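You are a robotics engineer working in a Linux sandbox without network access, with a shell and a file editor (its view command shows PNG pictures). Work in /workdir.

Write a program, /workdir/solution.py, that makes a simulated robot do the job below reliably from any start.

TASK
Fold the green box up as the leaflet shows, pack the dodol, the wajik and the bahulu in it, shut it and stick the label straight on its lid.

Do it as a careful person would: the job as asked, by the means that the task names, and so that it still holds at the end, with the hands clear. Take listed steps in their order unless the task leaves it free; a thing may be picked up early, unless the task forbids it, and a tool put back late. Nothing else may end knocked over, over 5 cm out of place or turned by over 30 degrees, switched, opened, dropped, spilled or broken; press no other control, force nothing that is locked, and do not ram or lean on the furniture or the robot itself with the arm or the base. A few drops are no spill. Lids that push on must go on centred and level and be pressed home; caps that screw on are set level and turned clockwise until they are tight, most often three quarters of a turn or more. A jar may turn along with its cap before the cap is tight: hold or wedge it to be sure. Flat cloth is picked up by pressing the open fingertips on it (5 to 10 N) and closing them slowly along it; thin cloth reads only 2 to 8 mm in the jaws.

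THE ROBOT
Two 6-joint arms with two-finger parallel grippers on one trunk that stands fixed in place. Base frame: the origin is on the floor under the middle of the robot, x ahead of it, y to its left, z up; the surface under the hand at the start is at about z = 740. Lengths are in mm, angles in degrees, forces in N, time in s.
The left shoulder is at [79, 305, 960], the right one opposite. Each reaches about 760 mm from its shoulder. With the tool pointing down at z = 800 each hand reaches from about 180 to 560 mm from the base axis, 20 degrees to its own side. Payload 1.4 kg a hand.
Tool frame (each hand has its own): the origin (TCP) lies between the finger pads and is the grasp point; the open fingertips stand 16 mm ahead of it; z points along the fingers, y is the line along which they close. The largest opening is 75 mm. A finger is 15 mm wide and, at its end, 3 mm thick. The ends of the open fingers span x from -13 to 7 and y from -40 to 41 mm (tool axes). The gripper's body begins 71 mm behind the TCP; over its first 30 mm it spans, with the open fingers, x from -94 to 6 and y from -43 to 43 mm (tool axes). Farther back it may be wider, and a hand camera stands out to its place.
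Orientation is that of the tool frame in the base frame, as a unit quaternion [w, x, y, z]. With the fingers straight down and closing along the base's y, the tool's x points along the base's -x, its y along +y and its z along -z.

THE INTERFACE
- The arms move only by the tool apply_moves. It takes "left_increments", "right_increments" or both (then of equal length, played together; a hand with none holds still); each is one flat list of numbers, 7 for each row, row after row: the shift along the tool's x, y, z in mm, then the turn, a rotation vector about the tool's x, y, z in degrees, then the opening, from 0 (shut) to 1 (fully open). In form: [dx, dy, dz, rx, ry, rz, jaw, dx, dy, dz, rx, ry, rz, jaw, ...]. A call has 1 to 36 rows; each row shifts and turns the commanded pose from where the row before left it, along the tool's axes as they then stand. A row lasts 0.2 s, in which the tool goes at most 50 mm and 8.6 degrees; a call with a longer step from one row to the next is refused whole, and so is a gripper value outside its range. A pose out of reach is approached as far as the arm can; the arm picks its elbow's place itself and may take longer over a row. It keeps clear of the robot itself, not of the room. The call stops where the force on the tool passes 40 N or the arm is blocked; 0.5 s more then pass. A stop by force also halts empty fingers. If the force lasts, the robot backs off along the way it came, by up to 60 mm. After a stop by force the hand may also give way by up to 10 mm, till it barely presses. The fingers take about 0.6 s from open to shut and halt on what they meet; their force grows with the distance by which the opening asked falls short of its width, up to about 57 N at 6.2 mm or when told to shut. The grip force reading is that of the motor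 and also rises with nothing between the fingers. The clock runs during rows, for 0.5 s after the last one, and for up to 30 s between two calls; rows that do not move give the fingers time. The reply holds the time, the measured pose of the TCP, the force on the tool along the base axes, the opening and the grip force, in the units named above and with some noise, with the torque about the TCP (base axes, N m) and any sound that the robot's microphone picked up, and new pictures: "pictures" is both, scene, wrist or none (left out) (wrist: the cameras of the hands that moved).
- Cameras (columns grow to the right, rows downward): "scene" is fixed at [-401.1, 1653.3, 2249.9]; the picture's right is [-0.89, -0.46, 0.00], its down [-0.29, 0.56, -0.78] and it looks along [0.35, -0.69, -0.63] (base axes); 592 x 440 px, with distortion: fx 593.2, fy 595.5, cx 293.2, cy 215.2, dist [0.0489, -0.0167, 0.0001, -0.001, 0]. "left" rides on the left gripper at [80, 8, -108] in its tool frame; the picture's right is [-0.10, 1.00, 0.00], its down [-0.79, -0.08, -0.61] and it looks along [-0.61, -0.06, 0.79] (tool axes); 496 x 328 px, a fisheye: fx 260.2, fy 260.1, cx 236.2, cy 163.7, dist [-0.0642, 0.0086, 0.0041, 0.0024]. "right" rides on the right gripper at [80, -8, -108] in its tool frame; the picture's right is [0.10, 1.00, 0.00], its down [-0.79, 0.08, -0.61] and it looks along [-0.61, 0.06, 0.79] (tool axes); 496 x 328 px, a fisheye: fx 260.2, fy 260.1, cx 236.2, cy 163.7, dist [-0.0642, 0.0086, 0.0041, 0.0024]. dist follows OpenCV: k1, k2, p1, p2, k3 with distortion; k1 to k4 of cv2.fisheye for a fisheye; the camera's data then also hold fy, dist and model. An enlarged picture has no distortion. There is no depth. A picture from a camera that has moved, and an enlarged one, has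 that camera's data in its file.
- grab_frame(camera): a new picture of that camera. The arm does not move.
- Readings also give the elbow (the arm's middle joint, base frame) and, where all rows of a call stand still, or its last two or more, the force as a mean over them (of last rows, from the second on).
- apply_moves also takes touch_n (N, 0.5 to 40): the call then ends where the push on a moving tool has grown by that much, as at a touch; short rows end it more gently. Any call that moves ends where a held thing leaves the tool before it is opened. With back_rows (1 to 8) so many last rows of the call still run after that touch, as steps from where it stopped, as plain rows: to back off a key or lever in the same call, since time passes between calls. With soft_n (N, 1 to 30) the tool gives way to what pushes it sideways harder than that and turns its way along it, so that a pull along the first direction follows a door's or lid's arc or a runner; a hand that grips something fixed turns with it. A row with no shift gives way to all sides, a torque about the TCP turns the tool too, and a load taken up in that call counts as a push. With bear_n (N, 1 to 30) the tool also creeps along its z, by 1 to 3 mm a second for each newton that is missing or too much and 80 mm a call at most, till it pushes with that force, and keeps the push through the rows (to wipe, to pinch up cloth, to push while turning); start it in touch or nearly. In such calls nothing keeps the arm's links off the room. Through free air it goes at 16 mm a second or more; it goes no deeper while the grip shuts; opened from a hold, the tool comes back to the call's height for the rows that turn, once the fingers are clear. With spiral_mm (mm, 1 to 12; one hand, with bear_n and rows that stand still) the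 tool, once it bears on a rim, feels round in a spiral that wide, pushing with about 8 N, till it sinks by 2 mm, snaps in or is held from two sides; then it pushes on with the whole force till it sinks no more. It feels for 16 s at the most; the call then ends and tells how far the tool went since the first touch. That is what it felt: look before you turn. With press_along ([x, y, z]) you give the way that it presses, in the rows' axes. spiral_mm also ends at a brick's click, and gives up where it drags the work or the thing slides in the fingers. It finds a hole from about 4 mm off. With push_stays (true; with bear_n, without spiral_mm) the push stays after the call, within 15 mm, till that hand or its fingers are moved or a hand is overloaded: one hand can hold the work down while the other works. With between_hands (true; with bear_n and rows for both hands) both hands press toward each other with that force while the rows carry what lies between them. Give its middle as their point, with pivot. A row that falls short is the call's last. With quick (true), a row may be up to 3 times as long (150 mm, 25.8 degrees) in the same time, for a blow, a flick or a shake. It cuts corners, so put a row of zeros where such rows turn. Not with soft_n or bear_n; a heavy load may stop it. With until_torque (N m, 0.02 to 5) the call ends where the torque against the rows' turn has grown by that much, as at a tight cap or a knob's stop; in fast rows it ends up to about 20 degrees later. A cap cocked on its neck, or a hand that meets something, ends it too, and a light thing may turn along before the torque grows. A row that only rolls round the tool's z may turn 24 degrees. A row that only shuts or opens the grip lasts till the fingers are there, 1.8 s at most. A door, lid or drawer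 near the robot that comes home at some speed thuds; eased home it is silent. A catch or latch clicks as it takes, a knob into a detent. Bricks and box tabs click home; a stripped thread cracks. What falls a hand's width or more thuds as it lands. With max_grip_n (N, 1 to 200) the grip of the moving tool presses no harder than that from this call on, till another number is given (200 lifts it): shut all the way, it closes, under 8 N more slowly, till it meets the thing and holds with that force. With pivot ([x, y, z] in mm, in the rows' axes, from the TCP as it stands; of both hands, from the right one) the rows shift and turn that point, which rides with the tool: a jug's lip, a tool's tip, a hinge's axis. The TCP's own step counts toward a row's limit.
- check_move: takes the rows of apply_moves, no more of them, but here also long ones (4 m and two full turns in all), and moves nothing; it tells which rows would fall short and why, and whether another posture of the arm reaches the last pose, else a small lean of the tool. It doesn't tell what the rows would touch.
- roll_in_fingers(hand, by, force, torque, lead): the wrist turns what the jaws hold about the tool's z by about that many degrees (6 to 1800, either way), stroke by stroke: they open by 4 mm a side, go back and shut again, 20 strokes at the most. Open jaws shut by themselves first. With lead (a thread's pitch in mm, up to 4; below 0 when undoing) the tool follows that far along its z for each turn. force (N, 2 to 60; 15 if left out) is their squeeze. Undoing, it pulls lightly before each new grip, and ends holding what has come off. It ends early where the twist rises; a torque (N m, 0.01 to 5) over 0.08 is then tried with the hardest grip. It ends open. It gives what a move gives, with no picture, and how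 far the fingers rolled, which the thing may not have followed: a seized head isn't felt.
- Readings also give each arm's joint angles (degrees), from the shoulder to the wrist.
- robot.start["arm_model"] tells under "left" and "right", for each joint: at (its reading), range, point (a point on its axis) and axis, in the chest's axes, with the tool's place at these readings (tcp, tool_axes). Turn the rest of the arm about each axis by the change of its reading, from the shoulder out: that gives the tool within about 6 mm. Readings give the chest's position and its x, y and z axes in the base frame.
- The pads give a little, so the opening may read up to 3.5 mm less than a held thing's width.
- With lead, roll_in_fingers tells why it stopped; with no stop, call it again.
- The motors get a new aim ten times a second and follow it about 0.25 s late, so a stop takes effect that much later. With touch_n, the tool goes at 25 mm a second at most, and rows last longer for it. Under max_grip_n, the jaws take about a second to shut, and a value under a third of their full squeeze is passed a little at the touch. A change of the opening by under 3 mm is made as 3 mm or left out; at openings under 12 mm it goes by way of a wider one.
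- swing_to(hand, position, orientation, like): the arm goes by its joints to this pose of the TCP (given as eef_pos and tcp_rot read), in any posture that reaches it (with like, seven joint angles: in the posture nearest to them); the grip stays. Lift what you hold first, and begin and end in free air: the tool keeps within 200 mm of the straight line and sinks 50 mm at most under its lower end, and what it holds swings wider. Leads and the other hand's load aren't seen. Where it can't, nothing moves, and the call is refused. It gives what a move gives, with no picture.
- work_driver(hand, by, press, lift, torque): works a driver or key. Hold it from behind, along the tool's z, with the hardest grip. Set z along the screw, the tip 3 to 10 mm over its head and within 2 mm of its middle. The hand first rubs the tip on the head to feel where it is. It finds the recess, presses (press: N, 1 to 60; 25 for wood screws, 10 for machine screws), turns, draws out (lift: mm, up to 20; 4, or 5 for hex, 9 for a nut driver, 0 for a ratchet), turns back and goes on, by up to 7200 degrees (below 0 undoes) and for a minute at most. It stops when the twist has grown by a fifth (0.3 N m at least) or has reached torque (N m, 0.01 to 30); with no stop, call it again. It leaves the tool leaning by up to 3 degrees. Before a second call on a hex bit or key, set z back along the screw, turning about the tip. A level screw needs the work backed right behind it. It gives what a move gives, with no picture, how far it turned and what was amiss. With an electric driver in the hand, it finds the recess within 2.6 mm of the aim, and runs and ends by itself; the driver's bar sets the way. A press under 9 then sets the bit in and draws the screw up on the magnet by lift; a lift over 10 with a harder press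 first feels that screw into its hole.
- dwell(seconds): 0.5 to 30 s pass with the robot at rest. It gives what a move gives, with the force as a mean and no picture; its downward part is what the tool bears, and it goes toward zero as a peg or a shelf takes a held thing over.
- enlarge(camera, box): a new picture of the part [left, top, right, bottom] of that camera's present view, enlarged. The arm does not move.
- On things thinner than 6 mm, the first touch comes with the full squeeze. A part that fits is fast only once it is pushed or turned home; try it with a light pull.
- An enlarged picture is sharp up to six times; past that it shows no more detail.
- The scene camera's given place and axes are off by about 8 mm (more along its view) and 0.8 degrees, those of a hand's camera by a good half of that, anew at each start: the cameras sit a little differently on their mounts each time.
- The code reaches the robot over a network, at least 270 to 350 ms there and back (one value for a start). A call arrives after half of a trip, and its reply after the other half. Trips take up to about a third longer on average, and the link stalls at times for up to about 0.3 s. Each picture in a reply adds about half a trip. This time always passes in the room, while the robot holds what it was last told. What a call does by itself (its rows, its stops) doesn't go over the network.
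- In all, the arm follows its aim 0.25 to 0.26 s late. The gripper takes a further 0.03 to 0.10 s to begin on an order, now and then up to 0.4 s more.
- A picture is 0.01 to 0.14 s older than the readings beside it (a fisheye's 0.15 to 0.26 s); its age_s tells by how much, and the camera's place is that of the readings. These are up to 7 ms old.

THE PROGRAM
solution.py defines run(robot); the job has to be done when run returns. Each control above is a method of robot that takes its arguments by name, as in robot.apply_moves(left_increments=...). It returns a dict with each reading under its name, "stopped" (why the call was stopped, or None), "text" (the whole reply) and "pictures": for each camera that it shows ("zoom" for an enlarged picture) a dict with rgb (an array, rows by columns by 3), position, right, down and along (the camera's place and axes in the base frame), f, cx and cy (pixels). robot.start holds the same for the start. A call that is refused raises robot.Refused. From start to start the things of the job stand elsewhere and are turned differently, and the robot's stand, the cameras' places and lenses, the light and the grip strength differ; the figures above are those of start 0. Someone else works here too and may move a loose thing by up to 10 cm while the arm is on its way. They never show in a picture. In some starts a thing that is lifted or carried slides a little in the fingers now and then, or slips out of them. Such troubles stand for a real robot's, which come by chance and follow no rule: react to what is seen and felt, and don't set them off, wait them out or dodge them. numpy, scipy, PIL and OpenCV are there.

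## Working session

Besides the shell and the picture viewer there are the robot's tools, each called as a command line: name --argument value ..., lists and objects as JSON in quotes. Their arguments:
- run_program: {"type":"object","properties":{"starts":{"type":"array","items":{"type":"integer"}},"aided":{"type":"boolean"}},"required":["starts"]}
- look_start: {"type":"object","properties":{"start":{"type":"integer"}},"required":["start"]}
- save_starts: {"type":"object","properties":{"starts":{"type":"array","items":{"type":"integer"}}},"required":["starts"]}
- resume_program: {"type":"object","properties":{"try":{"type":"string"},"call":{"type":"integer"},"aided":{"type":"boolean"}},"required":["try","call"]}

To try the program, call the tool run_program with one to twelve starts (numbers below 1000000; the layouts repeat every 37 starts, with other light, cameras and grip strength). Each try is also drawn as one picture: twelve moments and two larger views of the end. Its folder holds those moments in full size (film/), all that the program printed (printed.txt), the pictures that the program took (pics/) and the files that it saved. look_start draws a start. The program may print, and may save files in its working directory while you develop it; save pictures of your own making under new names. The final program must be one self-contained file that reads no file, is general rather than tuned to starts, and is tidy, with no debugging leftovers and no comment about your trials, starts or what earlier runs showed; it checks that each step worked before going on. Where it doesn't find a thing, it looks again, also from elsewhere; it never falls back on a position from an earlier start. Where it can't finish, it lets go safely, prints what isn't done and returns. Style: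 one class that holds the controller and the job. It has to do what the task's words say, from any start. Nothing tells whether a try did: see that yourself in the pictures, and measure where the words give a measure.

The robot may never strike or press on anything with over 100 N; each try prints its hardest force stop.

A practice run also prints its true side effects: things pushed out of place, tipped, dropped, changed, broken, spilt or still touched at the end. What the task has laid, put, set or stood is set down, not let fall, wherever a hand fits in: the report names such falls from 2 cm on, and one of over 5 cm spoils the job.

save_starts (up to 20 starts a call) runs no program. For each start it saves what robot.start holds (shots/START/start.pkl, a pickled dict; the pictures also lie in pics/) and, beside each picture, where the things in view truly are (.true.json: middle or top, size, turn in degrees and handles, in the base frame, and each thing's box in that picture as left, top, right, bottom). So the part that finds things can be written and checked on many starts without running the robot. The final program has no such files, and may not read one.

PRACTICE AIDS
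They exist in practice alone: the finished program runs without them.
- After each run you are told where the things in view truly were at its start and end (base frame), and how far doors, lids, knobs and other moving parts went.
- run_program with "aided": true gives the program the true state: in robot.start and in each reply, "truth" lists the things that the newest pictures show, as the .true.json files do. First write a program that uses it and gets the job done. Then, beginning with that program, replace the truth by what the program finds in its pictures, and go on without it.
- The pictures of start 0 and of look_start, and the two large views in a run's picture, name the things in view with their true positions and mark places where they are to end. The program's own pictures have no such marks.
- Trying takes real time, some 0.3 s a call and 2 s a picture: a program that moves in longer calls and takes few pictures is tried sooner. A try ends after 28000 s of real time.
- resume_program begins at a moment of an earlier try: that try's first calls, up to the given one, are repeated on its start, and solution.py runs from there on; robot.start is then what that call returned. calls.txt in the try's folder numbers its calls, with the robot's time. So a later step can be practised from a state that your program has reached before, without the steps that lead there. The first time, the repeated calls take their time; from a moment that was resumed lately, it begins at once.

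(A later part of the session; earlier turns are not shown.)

```bash
cd /workdir; ls; ls src ex sim; wc -l src/*
```

```text
an1.py
an10.py
an11.py
an12.py
an2.py
an20.py
an3.py
an4.py
an5.py
an6.py
an7.py
an8.py
an9.py
an9.txt
blk.py
cal9.pkl
ck.sh
ckl.py
cl.sh
diag.py
dr.sh
dry.py
e1.py
e10.py
e11.py
e2.py
e3.py
e4.py
e5.py
e6.py
e7.py
e8.py
e9.py
ed.py
ex
feas.py
lay.py
lib0.py
lib1.py
m1.py
m2.py
m3.py
m4.py
m5.py
m6.py
m6b.py
m7.py
m8.py
many.sh
maps.py
maps2.py
mk.sh
mont.py
pics
pst.py
runs
sh.sh
shots
sim
sm.sh
smoke.py
solution.py
src
src_027
src_old026
src_pre_e2
st.sh
start0
stat.py
t1.py
t2.py
t3.py
t4.py
t5.py
t6.py
t7.py
t8.py
v
vis0.py
vw.py
ex:
dev.py
res.py
x1.py
x2.py
x3.py
x4.py
x5.py
x6.py
x7.py
x8.py
x9.py

sim:
film.py
go.py
lg.sh
out
par.py
s1.py
s2.py
sim.py
t1.py
t_flip.py
tr.py

src:
00_head.py
01_const.py
10_arm.py
15_room.py
20_vision.py
25_things.py
30_plan.py
40_fold.py
50_pack.py
60_work.py
99_run.py
   157 src/00_head.py
   117 src/01_const.py
   252 src/10_arm.py
   168 src/15_room.py
   429 src/20_vision.py
   171 src/25_things.py
   286 src/30_plan.py
   448 src/40_fold.py
   412 src/50_pack.py
    61 src/60_work.py
     4 src/99_run.py
  2505 total
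```

```bash
cd /workdir; cat src/40_fold.py
```

```text
    # ---------------------------------------------------------------- folding

    @staticmethod
    def set_by(rest, angle, seconds=0):
        """Where a crease rests after it has been held at an angle."""
        slack = YIELD * np.exp(-seconds / CREEP)
        return min(rest, SET_SHARE * (angle + slack)) if angle < -slack else max(rest, SET_SHARE * (angle - slack))

    def moment(self, name, angle, rest=None):
        """The moment (N mm) that holds a crease at an angle."""
        return CREASE * self.panels[name].length * (angle - self.set_by(self.angles[name] if rest is None else rest, angle))

    def flap_angle(self, name):
        return self.angles[name] + (self.angles[name.replace("inner", "top")] if "inner" in name else 0)

    @staticmethod
    def flap_at(name, angle):
        """The crease angles that turn a flap. An inner wall turns about two creases."""
        top = angle ** 3 / 180 ** 2 / 2
        return {name: angle - top, name.replace("inner", "top"): top} if "inner" in name else {name: angle}

    def ears(self, name):
        return [child for child, panel in self.panels.items() if panel.parent == name and "ear" in child]

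    def kin(self, name):
        """The panels that fingers may touch when they take a flap."""
        return [name, self.panels[name].parent, *(ear for ear in self.ears(name) if self.angles[ear] < 20)]

    def lever_step(self, name, top):
        """One finger presses on a flat flap's crease, the other takes its edge, and the hand tips it up."""
        panel, (length, spots) = self.panels[name], FLAPS[name]
        spot, flip, lean = choices(spots, (1, -1), (0, 8, -8))
        crease, x = panel.hinge + panel.axis * spot[:, None] + Z * HALF_CARD, panel.axis * flip[:, None]
        turns = aimed(-Z * cos(lean[:, None]) + x * sin(lean[:, None]), x)
        outward = np.sign(turns[:, :, 1] @ panel.way)
        rest = max(self.flap_angle(name), 0)
        depth = length * sin(rest)

        def on(angle, along, up=0, jaw=None, share=1.0, **more):
            heel = along * (np.exp(1j * np.radians(angle)) if along > 0 else 1)
            span = length * np.exp(1j * np.radians(angle)) - heel
            jaw = jaw or np.sqrt(abs(span) ** 2 - depth ** 2)
            tilt = np.degrees(np.angle(span) - np.arcsin(depth / abs(span))) - 3
            at = np.c_[-6.3 * np.sign(lean), -outward * jaw / 2, 0 * lean]
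            goal = placed(spin(panel.axis, tilt) @ turns, crease + panel.way * heel.real + Z * (heel.imag + up), at)
            return to(goal, jaw=jaw, at=at * (1, share, 1), angles={name: angle}, **more)

        start, share = length * cos(rest) + 6.5 - OPEN, self.random.uniform(0.5, 0.75)
        lift = [on(rest + top * t, min(start + 2.5, -3) * (1 - t)) for t in np.linspace(0, 1, 7)[1:]]
        step = self.step(
            "lever " + name, self.lever, abs(lean) / 1.5, self.kin(name),
            above=[on(rest, start, 50, OPEN)], near=[on(rest, start, 9, OPEN)],
            press=[on(rest, start, 0, OPEN, 0.2, force=-3 * Z, rows=2), to(rows=2),
                   on(rest, start, 0, OPEN, share, force=-LEVER_PRESS * Z, rows=2), on(rest, start + 2.5, share=share, rows=4)],
            lift=lift, leave=[on(rest + top, -6, 0, OPEN, force=0 * Z, rows=2), on(rest + top / 2, -8, 8, OPEN), on(rest + 8, start, 60, OPEN)])
        step.phases["lift"] = [dict(way, jaw=0) for way in [dict(step.phases["press"][-1], rows=2), *lift]]
        step.seconds = 8
        step.after, step.disturbs = {name: self.set_by(rest, rest + top, step.seconds)}, self.ears(name)
        return step

    def lever(self, job):
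        self.begin(job)
        self.play(job, "near")
        self.settle(job.hand)
        self.play(job, "press", max_grip_n=200)
        self.play(job, "lift", max_grip_n=self.random.uniform(9, 12.5))
        self.wait(job.step.seconds)
        self.play(job, "leave", max_grip_n=200)

    def pinch_ways(self, name, spots, leans, angle=90.0, depth=30.0, held=False):
        """Waypoints that close a hand on a raised flap and stand it at an angle; the grip on it; the costs."""
        panel, rest = self.panels[name], self.flap_angle(name)
        length = FLAPS[name][0]
        spot, flip, lean = choices(spots, (1, -1), leans)
        x = panel.axis * flip[:, None]
        turns = aimed(-panel.way * cos(lean[:, None]) + x * sin(lean[:, None]), x)
        outward = -np.sign(turns[:, 2, 1])
        frame = self.folded(self.flap_at(name, angle))[name]

        def at_edge(a, deep, jaw, clear=0, **more):
            edge = carry(self.folded(self.flap_at(name, a))[name], panel.hinge + panel.way * length + panel.axis * spot[:, None])
            at = np.c_[-6.3 * np.sign(lean), outward * (jaw / 2 - clear), 0 * lean]
            goal = placed(frame[:3, :3] @ turns, edge - frame[:3, :3] @ panel.way * deep, at)
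            low = 2 - goal[:, 2, 3] + abs(goal[:, 2, 1]) * jaw / 2 + abs(goal[:, 2, 0]) * 6.3
            return to(goal @ shift(np.outer(np.maximum(low, 0) / goal[:, 2, 2].clip(max=-0.3), Z)), jaw=jaw,
                      angles=self.flap_at(name, a), **more)

        if rest < angle - 22:
            depth = min(depth, length * sin(rest))
            stages = np.linspace(rest, angle, 2 + int((angle - rest) / 11))
            spans = depth / np.tan(np.radians(stages + 90 - angle))
            wide = min(spans[0] + 28, OPEN)
            ways = [at_edge(rest, deep, wide, 12) for deep in (-22, depth)]
            ways += [at_edge(a, depth, np.clip(span + 4, 14, wide - 8), -1.5, force=-PINCH_PRESS * Z, rows=2) for a, span in zip(stages, spans)]
        else:
            slant = depth * np.tan(np.radians(min(rest - angle, 55)))
            ways = [at_edge(rest, deep, 36 + abs(slant), 18 + max(slant, 0)) for deep in (-22, depth)]
        ways += [to(rows=2), at_edge(angle, depth, 0, rows=3), to(force=-PINCH_PRESS * Z * (not held), rows=2)]
        return ways, inv(frame) @ ways[-2]["goal"], abs(lean) / 5 + abs(angle - 90) / 8

    def pinch(self, job):
        h, thick = job.hand, 5 + 8 * ("outer" in job.step.title)
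        self.play(job, "pinch", max_grip_n=200)
        for _ in range(2):
            if self.width(h) > thick:
                self.await_jaws(h)
            if self.width(h) > thick:
                self.move({h: to(jaw=self.width(h) + 8, rows=3)})
                self.settle(h, times=1)
                self.move({h: to(jaw=0, rows=5)})
        if not 0.8 < self.width(h) < thick + 3:
            raise Snag("the flap is not in the fingers")
        planned = self.arms[job.hand].goal
        off = self.where(job.hand)[:3, 3] - planned[:3, 3]
        job.place, job.slip = shift(off * (1, 1, 0)) @ job.place, shift(planned[2, :3] * off[2])

    def letting_go(self, name, grip, angles):
        frame = self.folded(angles)[name]
        along = frame[:3, :3] @ self.panels[name].way
        return [to(frame @ grip, jaw=0, angles=angles, force=0 * Z), to(jaw=34, rows=2), to(shift(along * 55) @ frame @ grip)]

    def fold_step(self, name, peak, seconds, angle):
        """A hand pinches a raised flap and bends it over, against the table."""
        ways, grip, costs = self.pinch_ways(name, FLAPS[name][1], (0, 15, -15, 30, -30, 42, -42), angle)
        rest = self.set_by(self.flap_angle(name), peak - 15 * ("inner" in name), seconds)

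        def at(a):
            angles = self.flap_at(name, a)
            frame = self.folded(angles)[name]
            moment = self.moment(name, angles[name]) * (a > rest)
            hinge = carry(inv(grip), self.panels[name].hinge + self.panels[name].axis * (grip[:, :3, 3] @ self.panels[name].axis)[:, None, None])
            lever = (inv(frame @ grip)[:, :3, :3] @ self.panels[name].way) * -moment / PINCH_PRESS
            return to(frame @ grip, jaw=0, angles=angles, force=-PINCH_PRESS * Z, at=hinge[:, 0] + lever)

        loose = max(min(angle, rest + 35), rest)
        step = self.step(
            f"fold {name} from {angle} to {peak}", self.fold, costs, self.kin(name), above=ways[:1], pinch=ways[1:],
            over=[at(a) for a in np.linspace(angle, peak, 2 + int((peak - angle) / 14))[1:]],
            back=[at(a) for a in np.linspace(peak, loose, 2 + int((peak - loose) / 20))[1:]],
            leave=self.letting_go(name, grip, self.flap_at(name, loose)))
        step.seconds, step.after = seconds, self.flap_at(name, rest)
        step.disturbs = self.ears(name)
        return step

    def fold(self, job):
        self.begin(job)
        self.pinch(job)
        self.play(job, "over")
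        if job.step.seconds:
            self.settle(job.hand, times=1, within=4)
            self.wait(job.step.seconds)
        self.play(job, "back")
        self.play(job, "leave")

    def handles(self):
        """Grips on the standing flaps, by which the box can be slid."""
        steps, flat = [], self.angles["back"] < 70
        for name, cost in (("front", 0), *((h + " inner", 12 * flat) for h in HANDS), ("tuck", 24)):
            rest = self.flap_angle(name)
            if rest < 13 or self.folded()[self.panels[name].line[-2 - ("inner" in name)]][2, 2] < cos(12):
                continue
            for angle in (56, 64) if rest < 30 or cost else (90, 70) if rest < 70 else (90,):
                ways, grip, costs = self.pinch_ways(name, FLAPS[name][1], (0, 17, -17, 32, -32), angle)
                steps.append(self.step("slide by " + name, self.slide, costs + cost + 14 * (rest < 30), self.kin(name), above=ways[:1],
                                       pinch=ways[1:], leave=self.letting_go(name, grip, self.flap_at(name, angle))))
                steps[-1].after = self.flap_at(name, self.set_by(rest, angle, 6))
        return steps + [self.wall_handle(side) for side in HANDS if self.flap_angle(side + " inner") > 170]

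    def wall_handle(self, side, press=PINCH_PRESS):
        y, flip, lean = choices((0, -14, -28), (1, -1), (0, 17, -17, 32, -32))
        x = Y * flip[:, None]
        goals = pose(aimed(-Z * cos(lean[:, None]) + x * sin(lean[:, None]), x), np.c_[0 * y - 95 * SIDE[side], y, 0 * y + 42])
        return self.step(f"slide by {side} outer", self.slide, abs(lean) / 5 + abs(y) / 12, self.side_wall(side),
                         above=[to(shift(0, 0, 48) @ goals, jaw=36)],
                         pinch=[to(goals, force=-press * Z * (press > PINCH_PRESS)), to(rows=2), to(jaw=0, rows=3), to(force=-press * Z, rows=2)],
                         leave=[to(force=0 * Z), to(jaw=34, rows=2), to(shift(0, 0, 55) @ goals)])

    def steadied(self, step, side):
        """Has the other hand hold the box by the far side wall during a step, if that wall stands."""
        if self.flap_angle(OTHER[side] + " inner") > 165:
            step.holders, step.hold = self.wall_handle(OTHER[side], PINCH_HOLD), PINCH_HOLD
        return step

    def side_wall(self, side):
        return [name for name in self.panels if side in name and "wing" not in name]

    def against(self, name, angles, turns, points):
        """Poses in which shut fingers lie against the outer face of a panel, and how far they had to give way."""
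        panel, frame = self.panels[name], self.folded(angles)[name]
        goals = pose(turns, carry(frame, points))
        balls, radii = carry(inv(frame) @ goals, self.fingers[:, :3]), self.fingers[:, 3]
        inside = (balls[..., :2] @ panel.normals.T < panel.limits + radii[:, None]).all(-1)
        depth = np.where(inside, balls[..., 2] + radii, 0).max(-1)
        goals = shift(-frame[:3, 2] * depth[:, None]) @ goals
        goals[:, 2, 3] = np.maximum(goals[:, 2, 3], 8)
        return goals, depth

    def push_step(self, name, peak, seconds):
        """Shut fingers push a standing flap over, while the other hand holds the box."""
        panel, rest = self.panels[name], self.angles[name]
        if "ear" in name:
            radius, spots = 40, (82 * np.sign(panel.outline[0, 1]) * panel.axis[1],)
        else:
            radius, spots = FLAPS[name][0] - 16, FLAPS[name][1]
        turns, tilts = uprights((14, 28, 40, 50))
        k, spot, follow = choices(range(len(turns)), spots, (0, 0.4, 0.8) if "ear" in name else (0,))
        axis = self.folded()[name][:3, :3] @ panel.axis
        points = (panel.hinge + panel.way * radius + panel.axis * spot[:, None]) * (1, 1, 0)
        after = self.set_by(rest, peak, seconds)
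        depths = []

        def at(a, clear=0, up=0, share=None):
            angles = {name: a, "back": self.angles["back"] + 6 * cos(a) * (panel.parent == "back" and share is None and not clear)}
            goals, depth = self.against(name, angles, spin(axis, follow * (a - peak)) @ turns[k], points)
            normal = self.folded(angles)[name][:3, 2]
            depths.append(depth)
            force = self.moment(name, a) if share is None else self.moment(name, peak) * share
            return to(shift(-unit(normal * (1, 1, 0.01)) * clear) @ goals @ shift(0, 0, -up), jaw=0, angles=angles, force=normal * force / radius)

        start, angles = [at(rest, 18, 55), at(rest, 14)], np.linspace(rest, peak, 10)
        over = [at(a) for a in angles]
        step = self.step(
            "push " + name, self.push, tilts[k] / 5 + np.max(depths, 0) / 3, (name,), True, above=start[:1],
            over=start[1:] + over,
            leave=[at(after + (peak - after) * t, share=t) for t in (0.66, 0.33, 0)] + [at(after - 4, 8, share=0), at(after - 4, 8, 65, 0)])
        step.holds, step.after = dict(over=seconds), {name: after}
        step.disturbs = [panel.parent, name.split()[0] + " wing"] if "ear" in name else ()
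        return step

    def back_step(self, meet):
        """Shut fingers push the back wall over from behind. Until they meet it at an angle, the hand brushes the lid along."""
        panel, rest, peak = self.panels["back"], self.angles["back"], 146
        turns, tilts = uprights((14, 26, 38))
        k, spot = choices(range(len(turns)), (0, 32, -32, 60, -60, 80, -80))
        points = panel.hinge * Y + 48 * Y + X * spot[:, None]
        after, meet = self.set_by(rest, peak, WALL_TIME), max(meet, rest)

        def at(a, share):
            angles = {"back": a, "lid": self.angles["lid"] + max(a - 115, 0) / 6}
            force = self.folded(angles)["back"][:3, 2] * self.moment("back", peak) * share / 30
            return to(self.against("back", angles, turns[k], points)[0], jaw=0, angles=angles, force=force)

        first = at(meet, 0)["goal"]
        balls, radii = self.hand_balls("left", first, 0), self.radii[:len(self.hand)]
        behind = np.minimum(balls[..., 2] / np.tan(np.radians(rest)), 168 * cos(rest) + 58 * max(cos(rest + self.angles["tuck"]), 0))
        clear = shift(np.outer((FLOOR_Y + behind + (radii + 14) / sin(rest) - balls[..., 1]).max(1), Y)) @ first
        above = to(shift(0, 45 * cos(rest), 45) @ clear, jaw=0, force=0 * Z)
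        step = self.step(
            "push back", self.push, tilts[k] / 8 + abs(spot) / 30, ("back", "lid"), True, above=[above],
            over=[to(clear)] + [at(a, (a - 55) / (peak - 55)) for a in np.linspace(meet, peak, 5)],
            leave=[at(a, (a - after) / (peak - after)) for a in np.linspace(peak, meet, 3)[1:]]
            + [to(clear, force=0 * Z, angles={}), dict(above, angles={})])
        step.holds, step.after, step.disturbs = dict(over=WALL_TIME), {"back": after}, ["lid", *self.ears("back")]
        step.hold = 18.0
        return step

    def push(self, job):
        self.begin(job)
        self.hold(job)
        self.bend(job)

    def linked(self, name, grip, angles, rests, press=0.0):
        """A waypoint for a hand that holds a panel and bends the parallel creases that lead to it."""
        frames, axis = self.folded(angles), self.panels[name].axis
        rests.update({k: self.set_by(rest, angles[k]) for k, rest in rests.items()})
        hinges = np.array([carry(frames[k], self.panels[k].hinge) for k in rests])
        moments = np.array([self.moment(k, angles[k], rest) for k, rest in rests.items()])
        levers, goal = np.cross(axis, hinges[-1] - hinges), frames[name] @ grip
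        force = np.linalg.solve(levers.T @ levers + 150 * np.eye(3), levers.T @ (moments - moments[-1]) - 150 * press * Z)
        point = hinges[-1] + np.cross(force, axis) * moments[-1] / max(force @ force, 4) + axis * (goal[:, :3, 3] @ axis)[:, None]
        return to(goal, jaw=0, angles=angles, force=force, at=carry(inv(goal), point[:, None])[:, 0])

    def lift_step(self, slope, peak, last):
        """A hand takes the tuck and draws lid and back wall up by it, like one taut strut."""
        back, lid = self.angles["back"], self.angles["lid"]
        slope = max(slope, back + lid + self.angles["tuck"] - 10)
        ways, grip, costs = self.pinch_ways("tuck", (0, 28, -28, 52, -52), (0, 14, -14, 28, -28, 40, -40), slope - back - lid, 34, True)

        def at(a, pull):
            angles = {"back": a, "lid": lid + (a - back) / 11 * (pull > 1)}
            angles["tuck"] = np.interp(a, (back, back + 45, peak), (slope, slope + 14, last)) - a - angles["lid"]
            frame = self.folded(angles)["lid"][:3, :3]
            force = frame @ (0, pull * min(a / 60, 1), self.moment("back", a) / 200 * (pull > 1) + 0.2)
            return to(self.folded(angles)["tuck"] @ grip, jaw=0, angles=angles, force=force)

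        rest = self.set_by(back, peak)
        leave = [at(a, 1) for a in np.linspace(peak, rest + 8, 4)[1:]]
        step = self.step("lift the lid", self.bend_by_pinch, costs, ("tuck",), True, above=ways[:1], pinch=ways[1:],
                         over=[at(a, 2.5) for a in np.linspace(back, peak, 10)[1:]],
                         leave=leave + self.letting_go("tuck", grip, leave[-1]["angles"]))
        step.holds, step.after, step.disturbs = dict(over=0), {"back": rest - 12}, ["lid", "tuck", *self.ears("back")]
        return step

    def bend_by_pinch(self, job):
        self.begin(job)
        self.hold(job)
        self.pinch(job)
        self.bend(job)

    def raise_step(self, side, slope):
        """A hand pinches an inner wall and stands its outer wall up."""
        name, outer = side + " inner", side + " outer"
        ways, grip, costs = self.pinch_ways(name, (0, 22, -22), (0, 15, -15, 28, -28, 40, -40))
        fold = self.flap_angle(name)

        def at(a, top):
            return {outer: a, **self.flap_at(name, top - a)}

        rests = {k: self.angles[k] for k in (outer, name)}
        over = [self.linked(name, grip, at(92 * t, 90 + (slope - 90) * t), rests, PINCH_PRESS) for t in np.linspace(0, 1, 8)[1:]]
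        rest = self.set_by(0, 92, 4)
        step = self.step(
            "raise " + side, self.bend_by_pinch, costs + (120 - slope) / 3, (name,), True, above=ways[:1], pinch=ways[1:],
            over=over, leave=self.letting_go(name, grip, at(rest + 4, min(rest + fold, slope))))
        step.holds, step.after = dict(over=4), {outer: rest}
        return self.steadied(step, side)

    def roll_step(self, side):
        """One finger rolls the inner wall in and the other backs the outer wall. The hand leans along
        the wall so far that its palm then bears on the wall's top and presses the tabs home."""
        name, outer = side + " inner", side + " outer"
        panel, fold, start = self.panels[name], self.flap_angle(name), self.angles[outer]
        lean, tilt = choices((44, 48, 52), (25, 15))
        turns = aimed(-Z * cos(lean[:, None]) + Y * sin(lean[:, None]), -Y)
        spot = -30 - (turns @ PALM)[:, 1]

        def at(a, bent, radius, jaw, share, push=0, down=0, clear=0, up=0, **more):
            angles = {outer: a, **self.flap_at(name, bent)}
            frame = self.folded(angles)[name]
            point = carry(frame, panel.hinge * X + panel.way * radius + Y * spot[:, None])
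            tip = np.array([6.3, -SIDE[side] * (jaw / 2 + 2.7 * (a + bent < 170)), 0])
            goal = placed(spin(panel.axis, -tilt * share) @ turns, point + panel.way * clear + Z * up, tip)
            return to(goal, jaw=jaw, angles=angles, at=tip, force=frame[:3, 2] * push - Z * down, **more)

        def palm(up, jaw, down=0, swing=0, **more):
            goal = placed(spin(panel.axis, swing) @ turns, panel.way * 95 - 30 * Y + Z * (WALL + 5 + up), PALM)
            return to(goal, jaw=jaw, angles={outer: 90, **self.flap_at(name, 180), "front": 90}, at=PALM,
                      force=0.3 * Y * max(down - 10, 0) - Z * down, **more)

        step = self.step(
            "roll " + side, self.roll, (lean - 44) / 2 + (25 - tilt) / 3, self.side_wall(side), True,
            above=[at(start, fold, 38, 66, 1, clear=14, up=45)],
            over=[at(start, fold, 38, 66, 1, clear=14), at((start + 80) / 2, fold + 8, 38, 66, 1, 0.6),
                  at(80, max(fold + 16, 60), 38, 66, 1, 1), at(85, max(fold + 20, 80), 38, 66, 1, 1.6), at(88, 100, 38, 66, 1, 2)],
            down=[at(90, 106, 40, 50, 1, down=3, rows=3), at(90, 120, 45, 48, 0.5, down=4, rows=2), at(90, 135, 52, 45, 0.2, down=5, rows=3),
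                  at(90, 144, 56, 41, 0, down=5, rows=3), to(rows=2)],
            squeeze=[at(90, 154, 50, 30, 0, down=3, rows=2), at(90, 165, 47, 20, 0, down=3, rows=2), palm(5, 0, 2, rows=5)],
            press=[palm(2, 12.5, 2, rows=4), palm(0, 12.5, 8, rows=2), palm(0, 12.5, RIDGE_PRESS, rows=4)],
            leave=[palm(0, 12.5, rows=4), palm(4, 30, rows=2), palm(80, 30)])
        step.after, step.palm = {outer: 90, **self.flap_at(name, 180)}, palm
        step.mishaps = [{outer: 51, side + " top": top, name: 72} for top in (12, 35, 50)]
        return self.steadied(step, side)

    def roll(self, job):
        h, palm = job.hand, job.step.palm
        self.begin(job)
        self.hold(job)
        for phase in ("over", "down", "squeeze"):
            self.play(job, phase, max_grip_n=200)
        self.clicks = 0
        for shove in (35, 39, 39):
            for _ in range(4):
                if self.width(h) > 9.5 and not self.clicks:
                    wider = max(self.width(h) + 7, 18)
                    self.play(job, [palm(0, wider, 3, rows=3), palm(0, wider, 11, rows=3), palm(0, 0, 8, rows=6)])
            if self.width(h) < 14 and not self.clicks:
                self.press_tabs(job, shove)
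        self.play(job, "leave")
        self.end(job)

    def press_tabs(self, job, shove):
        """The palm shoves the wall's top down while the fingertips swing its tabs over their slots, until these click."""
        with suppress(Snag):
            self.play(job, "press")
            self.wait(4)
        for swing in range(8):
            steady, hard = (job.step.palm(0, 12.5, force, swing, **more) for force, more in ((RIDGE_PRESS, {}), (shove, dict(lag=SHOVE_LAG))))
            for ways in ([dict(steady, rows=3)], [hard, hard, steady]):
                with suppress(Snag):
                    self.clicks or self.play(job, ways, quick=len(ways) > 1)

    def flap_steps(self, name, enough, peak=0, seconds=0):
        """The steps, each with its rank, that bring a flap nearer to standing."""
        angle = self.flap_angle(name)
        if angle > enough:
            return []
        if angle < 13:
            return [(rank, self.lever_step, name, top) for rank, top in ((2, 48), (4, 38), (12, 28))]
        if angle < 38:
            return [(rank, self.fold_step, name, top, seconds * (top == peak), start)
                    for rank, start, top in ((0, 56, peak), (0.5, 56, 95), (2, 66, peak), (2.5, 66, 100), (9, 84, 95))]
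        return [(0, self.fold_step, name, peak, seconds, start) for start in (90, 72)] + [(1, self.push_step, name, peak, seconds)]

    def side_steps(self, side):
        """The steps, each with its rank, that bring a side wall on once its ears are in."""
        if self.angles[side + " outer"] > 40:
            return [(0, self.roll_step, side)] * int(self.flap_angle(side + " inner") < 170)
        return self.flap_steps(side + " inner", 35, 112) or [(0, self.raise_step, side, slope) for slope in (120, 100)]

    def folding_steps(self):
        """The steps that can come next, each with its rank. There are none once the tray stands."""
        a, steps = self.angles, []
        flat = [side for side in HANDS if a[side + " outer"] < 20]
        if a["back"] < 13:
            steps = [step for name in ("left inner", "right inner", "tuck") for step in self.flap_steps(name, 13)]
            steps += self.flap_steps("front", 78, 142, WALL_TIME)
        if len(flat) == 2:
            if not steps and a["back"] < 32:
                steps = [(0, self.lift_step, 56, 120, 116), (1, self.lift_step, 56, 113, 104), (3, self.lift_step, 64, 113, 104)]
            if not steps and a["back"] < 74 and max(a[ear] for ear in self.ears("back")) < 25:
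                steps = [(0, self.back_step, 104), (3, self.back_step, 117)]
            if not steps and max(a[ear] for ear in self.ears("front")) < 25:
                steps = self.flap_steps("front", 76, 142, WALL_TIME)
        ears = [[f"{side} {end} ear" for end in ("back", "front") if a[f"{side} {end} ear"] < 57] for side in flat]
        steps = steps or [(rank, self.push_step, names[0], peak, 10) for names in ears if names for rank, peak in ((0, 126), (1, 112))]
        begun = [side for side in HANDS if 35 < self.flap_angle(side + " inner") < 170 and side not in flat]
        steps = steps or [step for side in begun or HANDS for step in self.side_steps(side)]
        return [(rank, make(*args)) for rank, make, *args in steps]

    def advance(self, steps, move=False):
        """Does the best of some steps that can be done. Where there is no good one, or if told to, it moves the box."""
        ranked = sorted(((rank + 3 * self.failures.get(step.title, 0), step) for rank, step in steps), key=lambda s: s[0])

        def first(steps):
            return next(filter(None, (self.arrange(step, self.box) for step in steps if not move)), None)

        safe = self.box_room(self.box[None])[0, -2:].min() > -20
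        job = (safe and first(step for rank, step in ranked if rank < 10) or self.shift_for([step for rank, step in steps if rank < 10])
               or first(step for rank, step in ranked))
        if not job:
            raise Snag("no step can be done with the box where it is")
        before = dict(self.angles)
        try:
            job.step.run(job)
        except Snag as snag:
            self.recover(snag)
        self.inspect(job.hand, job.step.after, job.step.disturbs, job.step.mishaps)
        if hasattr(job, "way"):
            self.failures = {}
        elif all(abs(self.angles[name] - before[name]) < 3 for name in job.step.after):
            self.failures[job.step.title] = self.failures.get(job.step.title, 0) + 1

    def fold_tray(self):
        steps = self.folding_steps()
        if steps:
            self.advance(steps)
        return not steps
```

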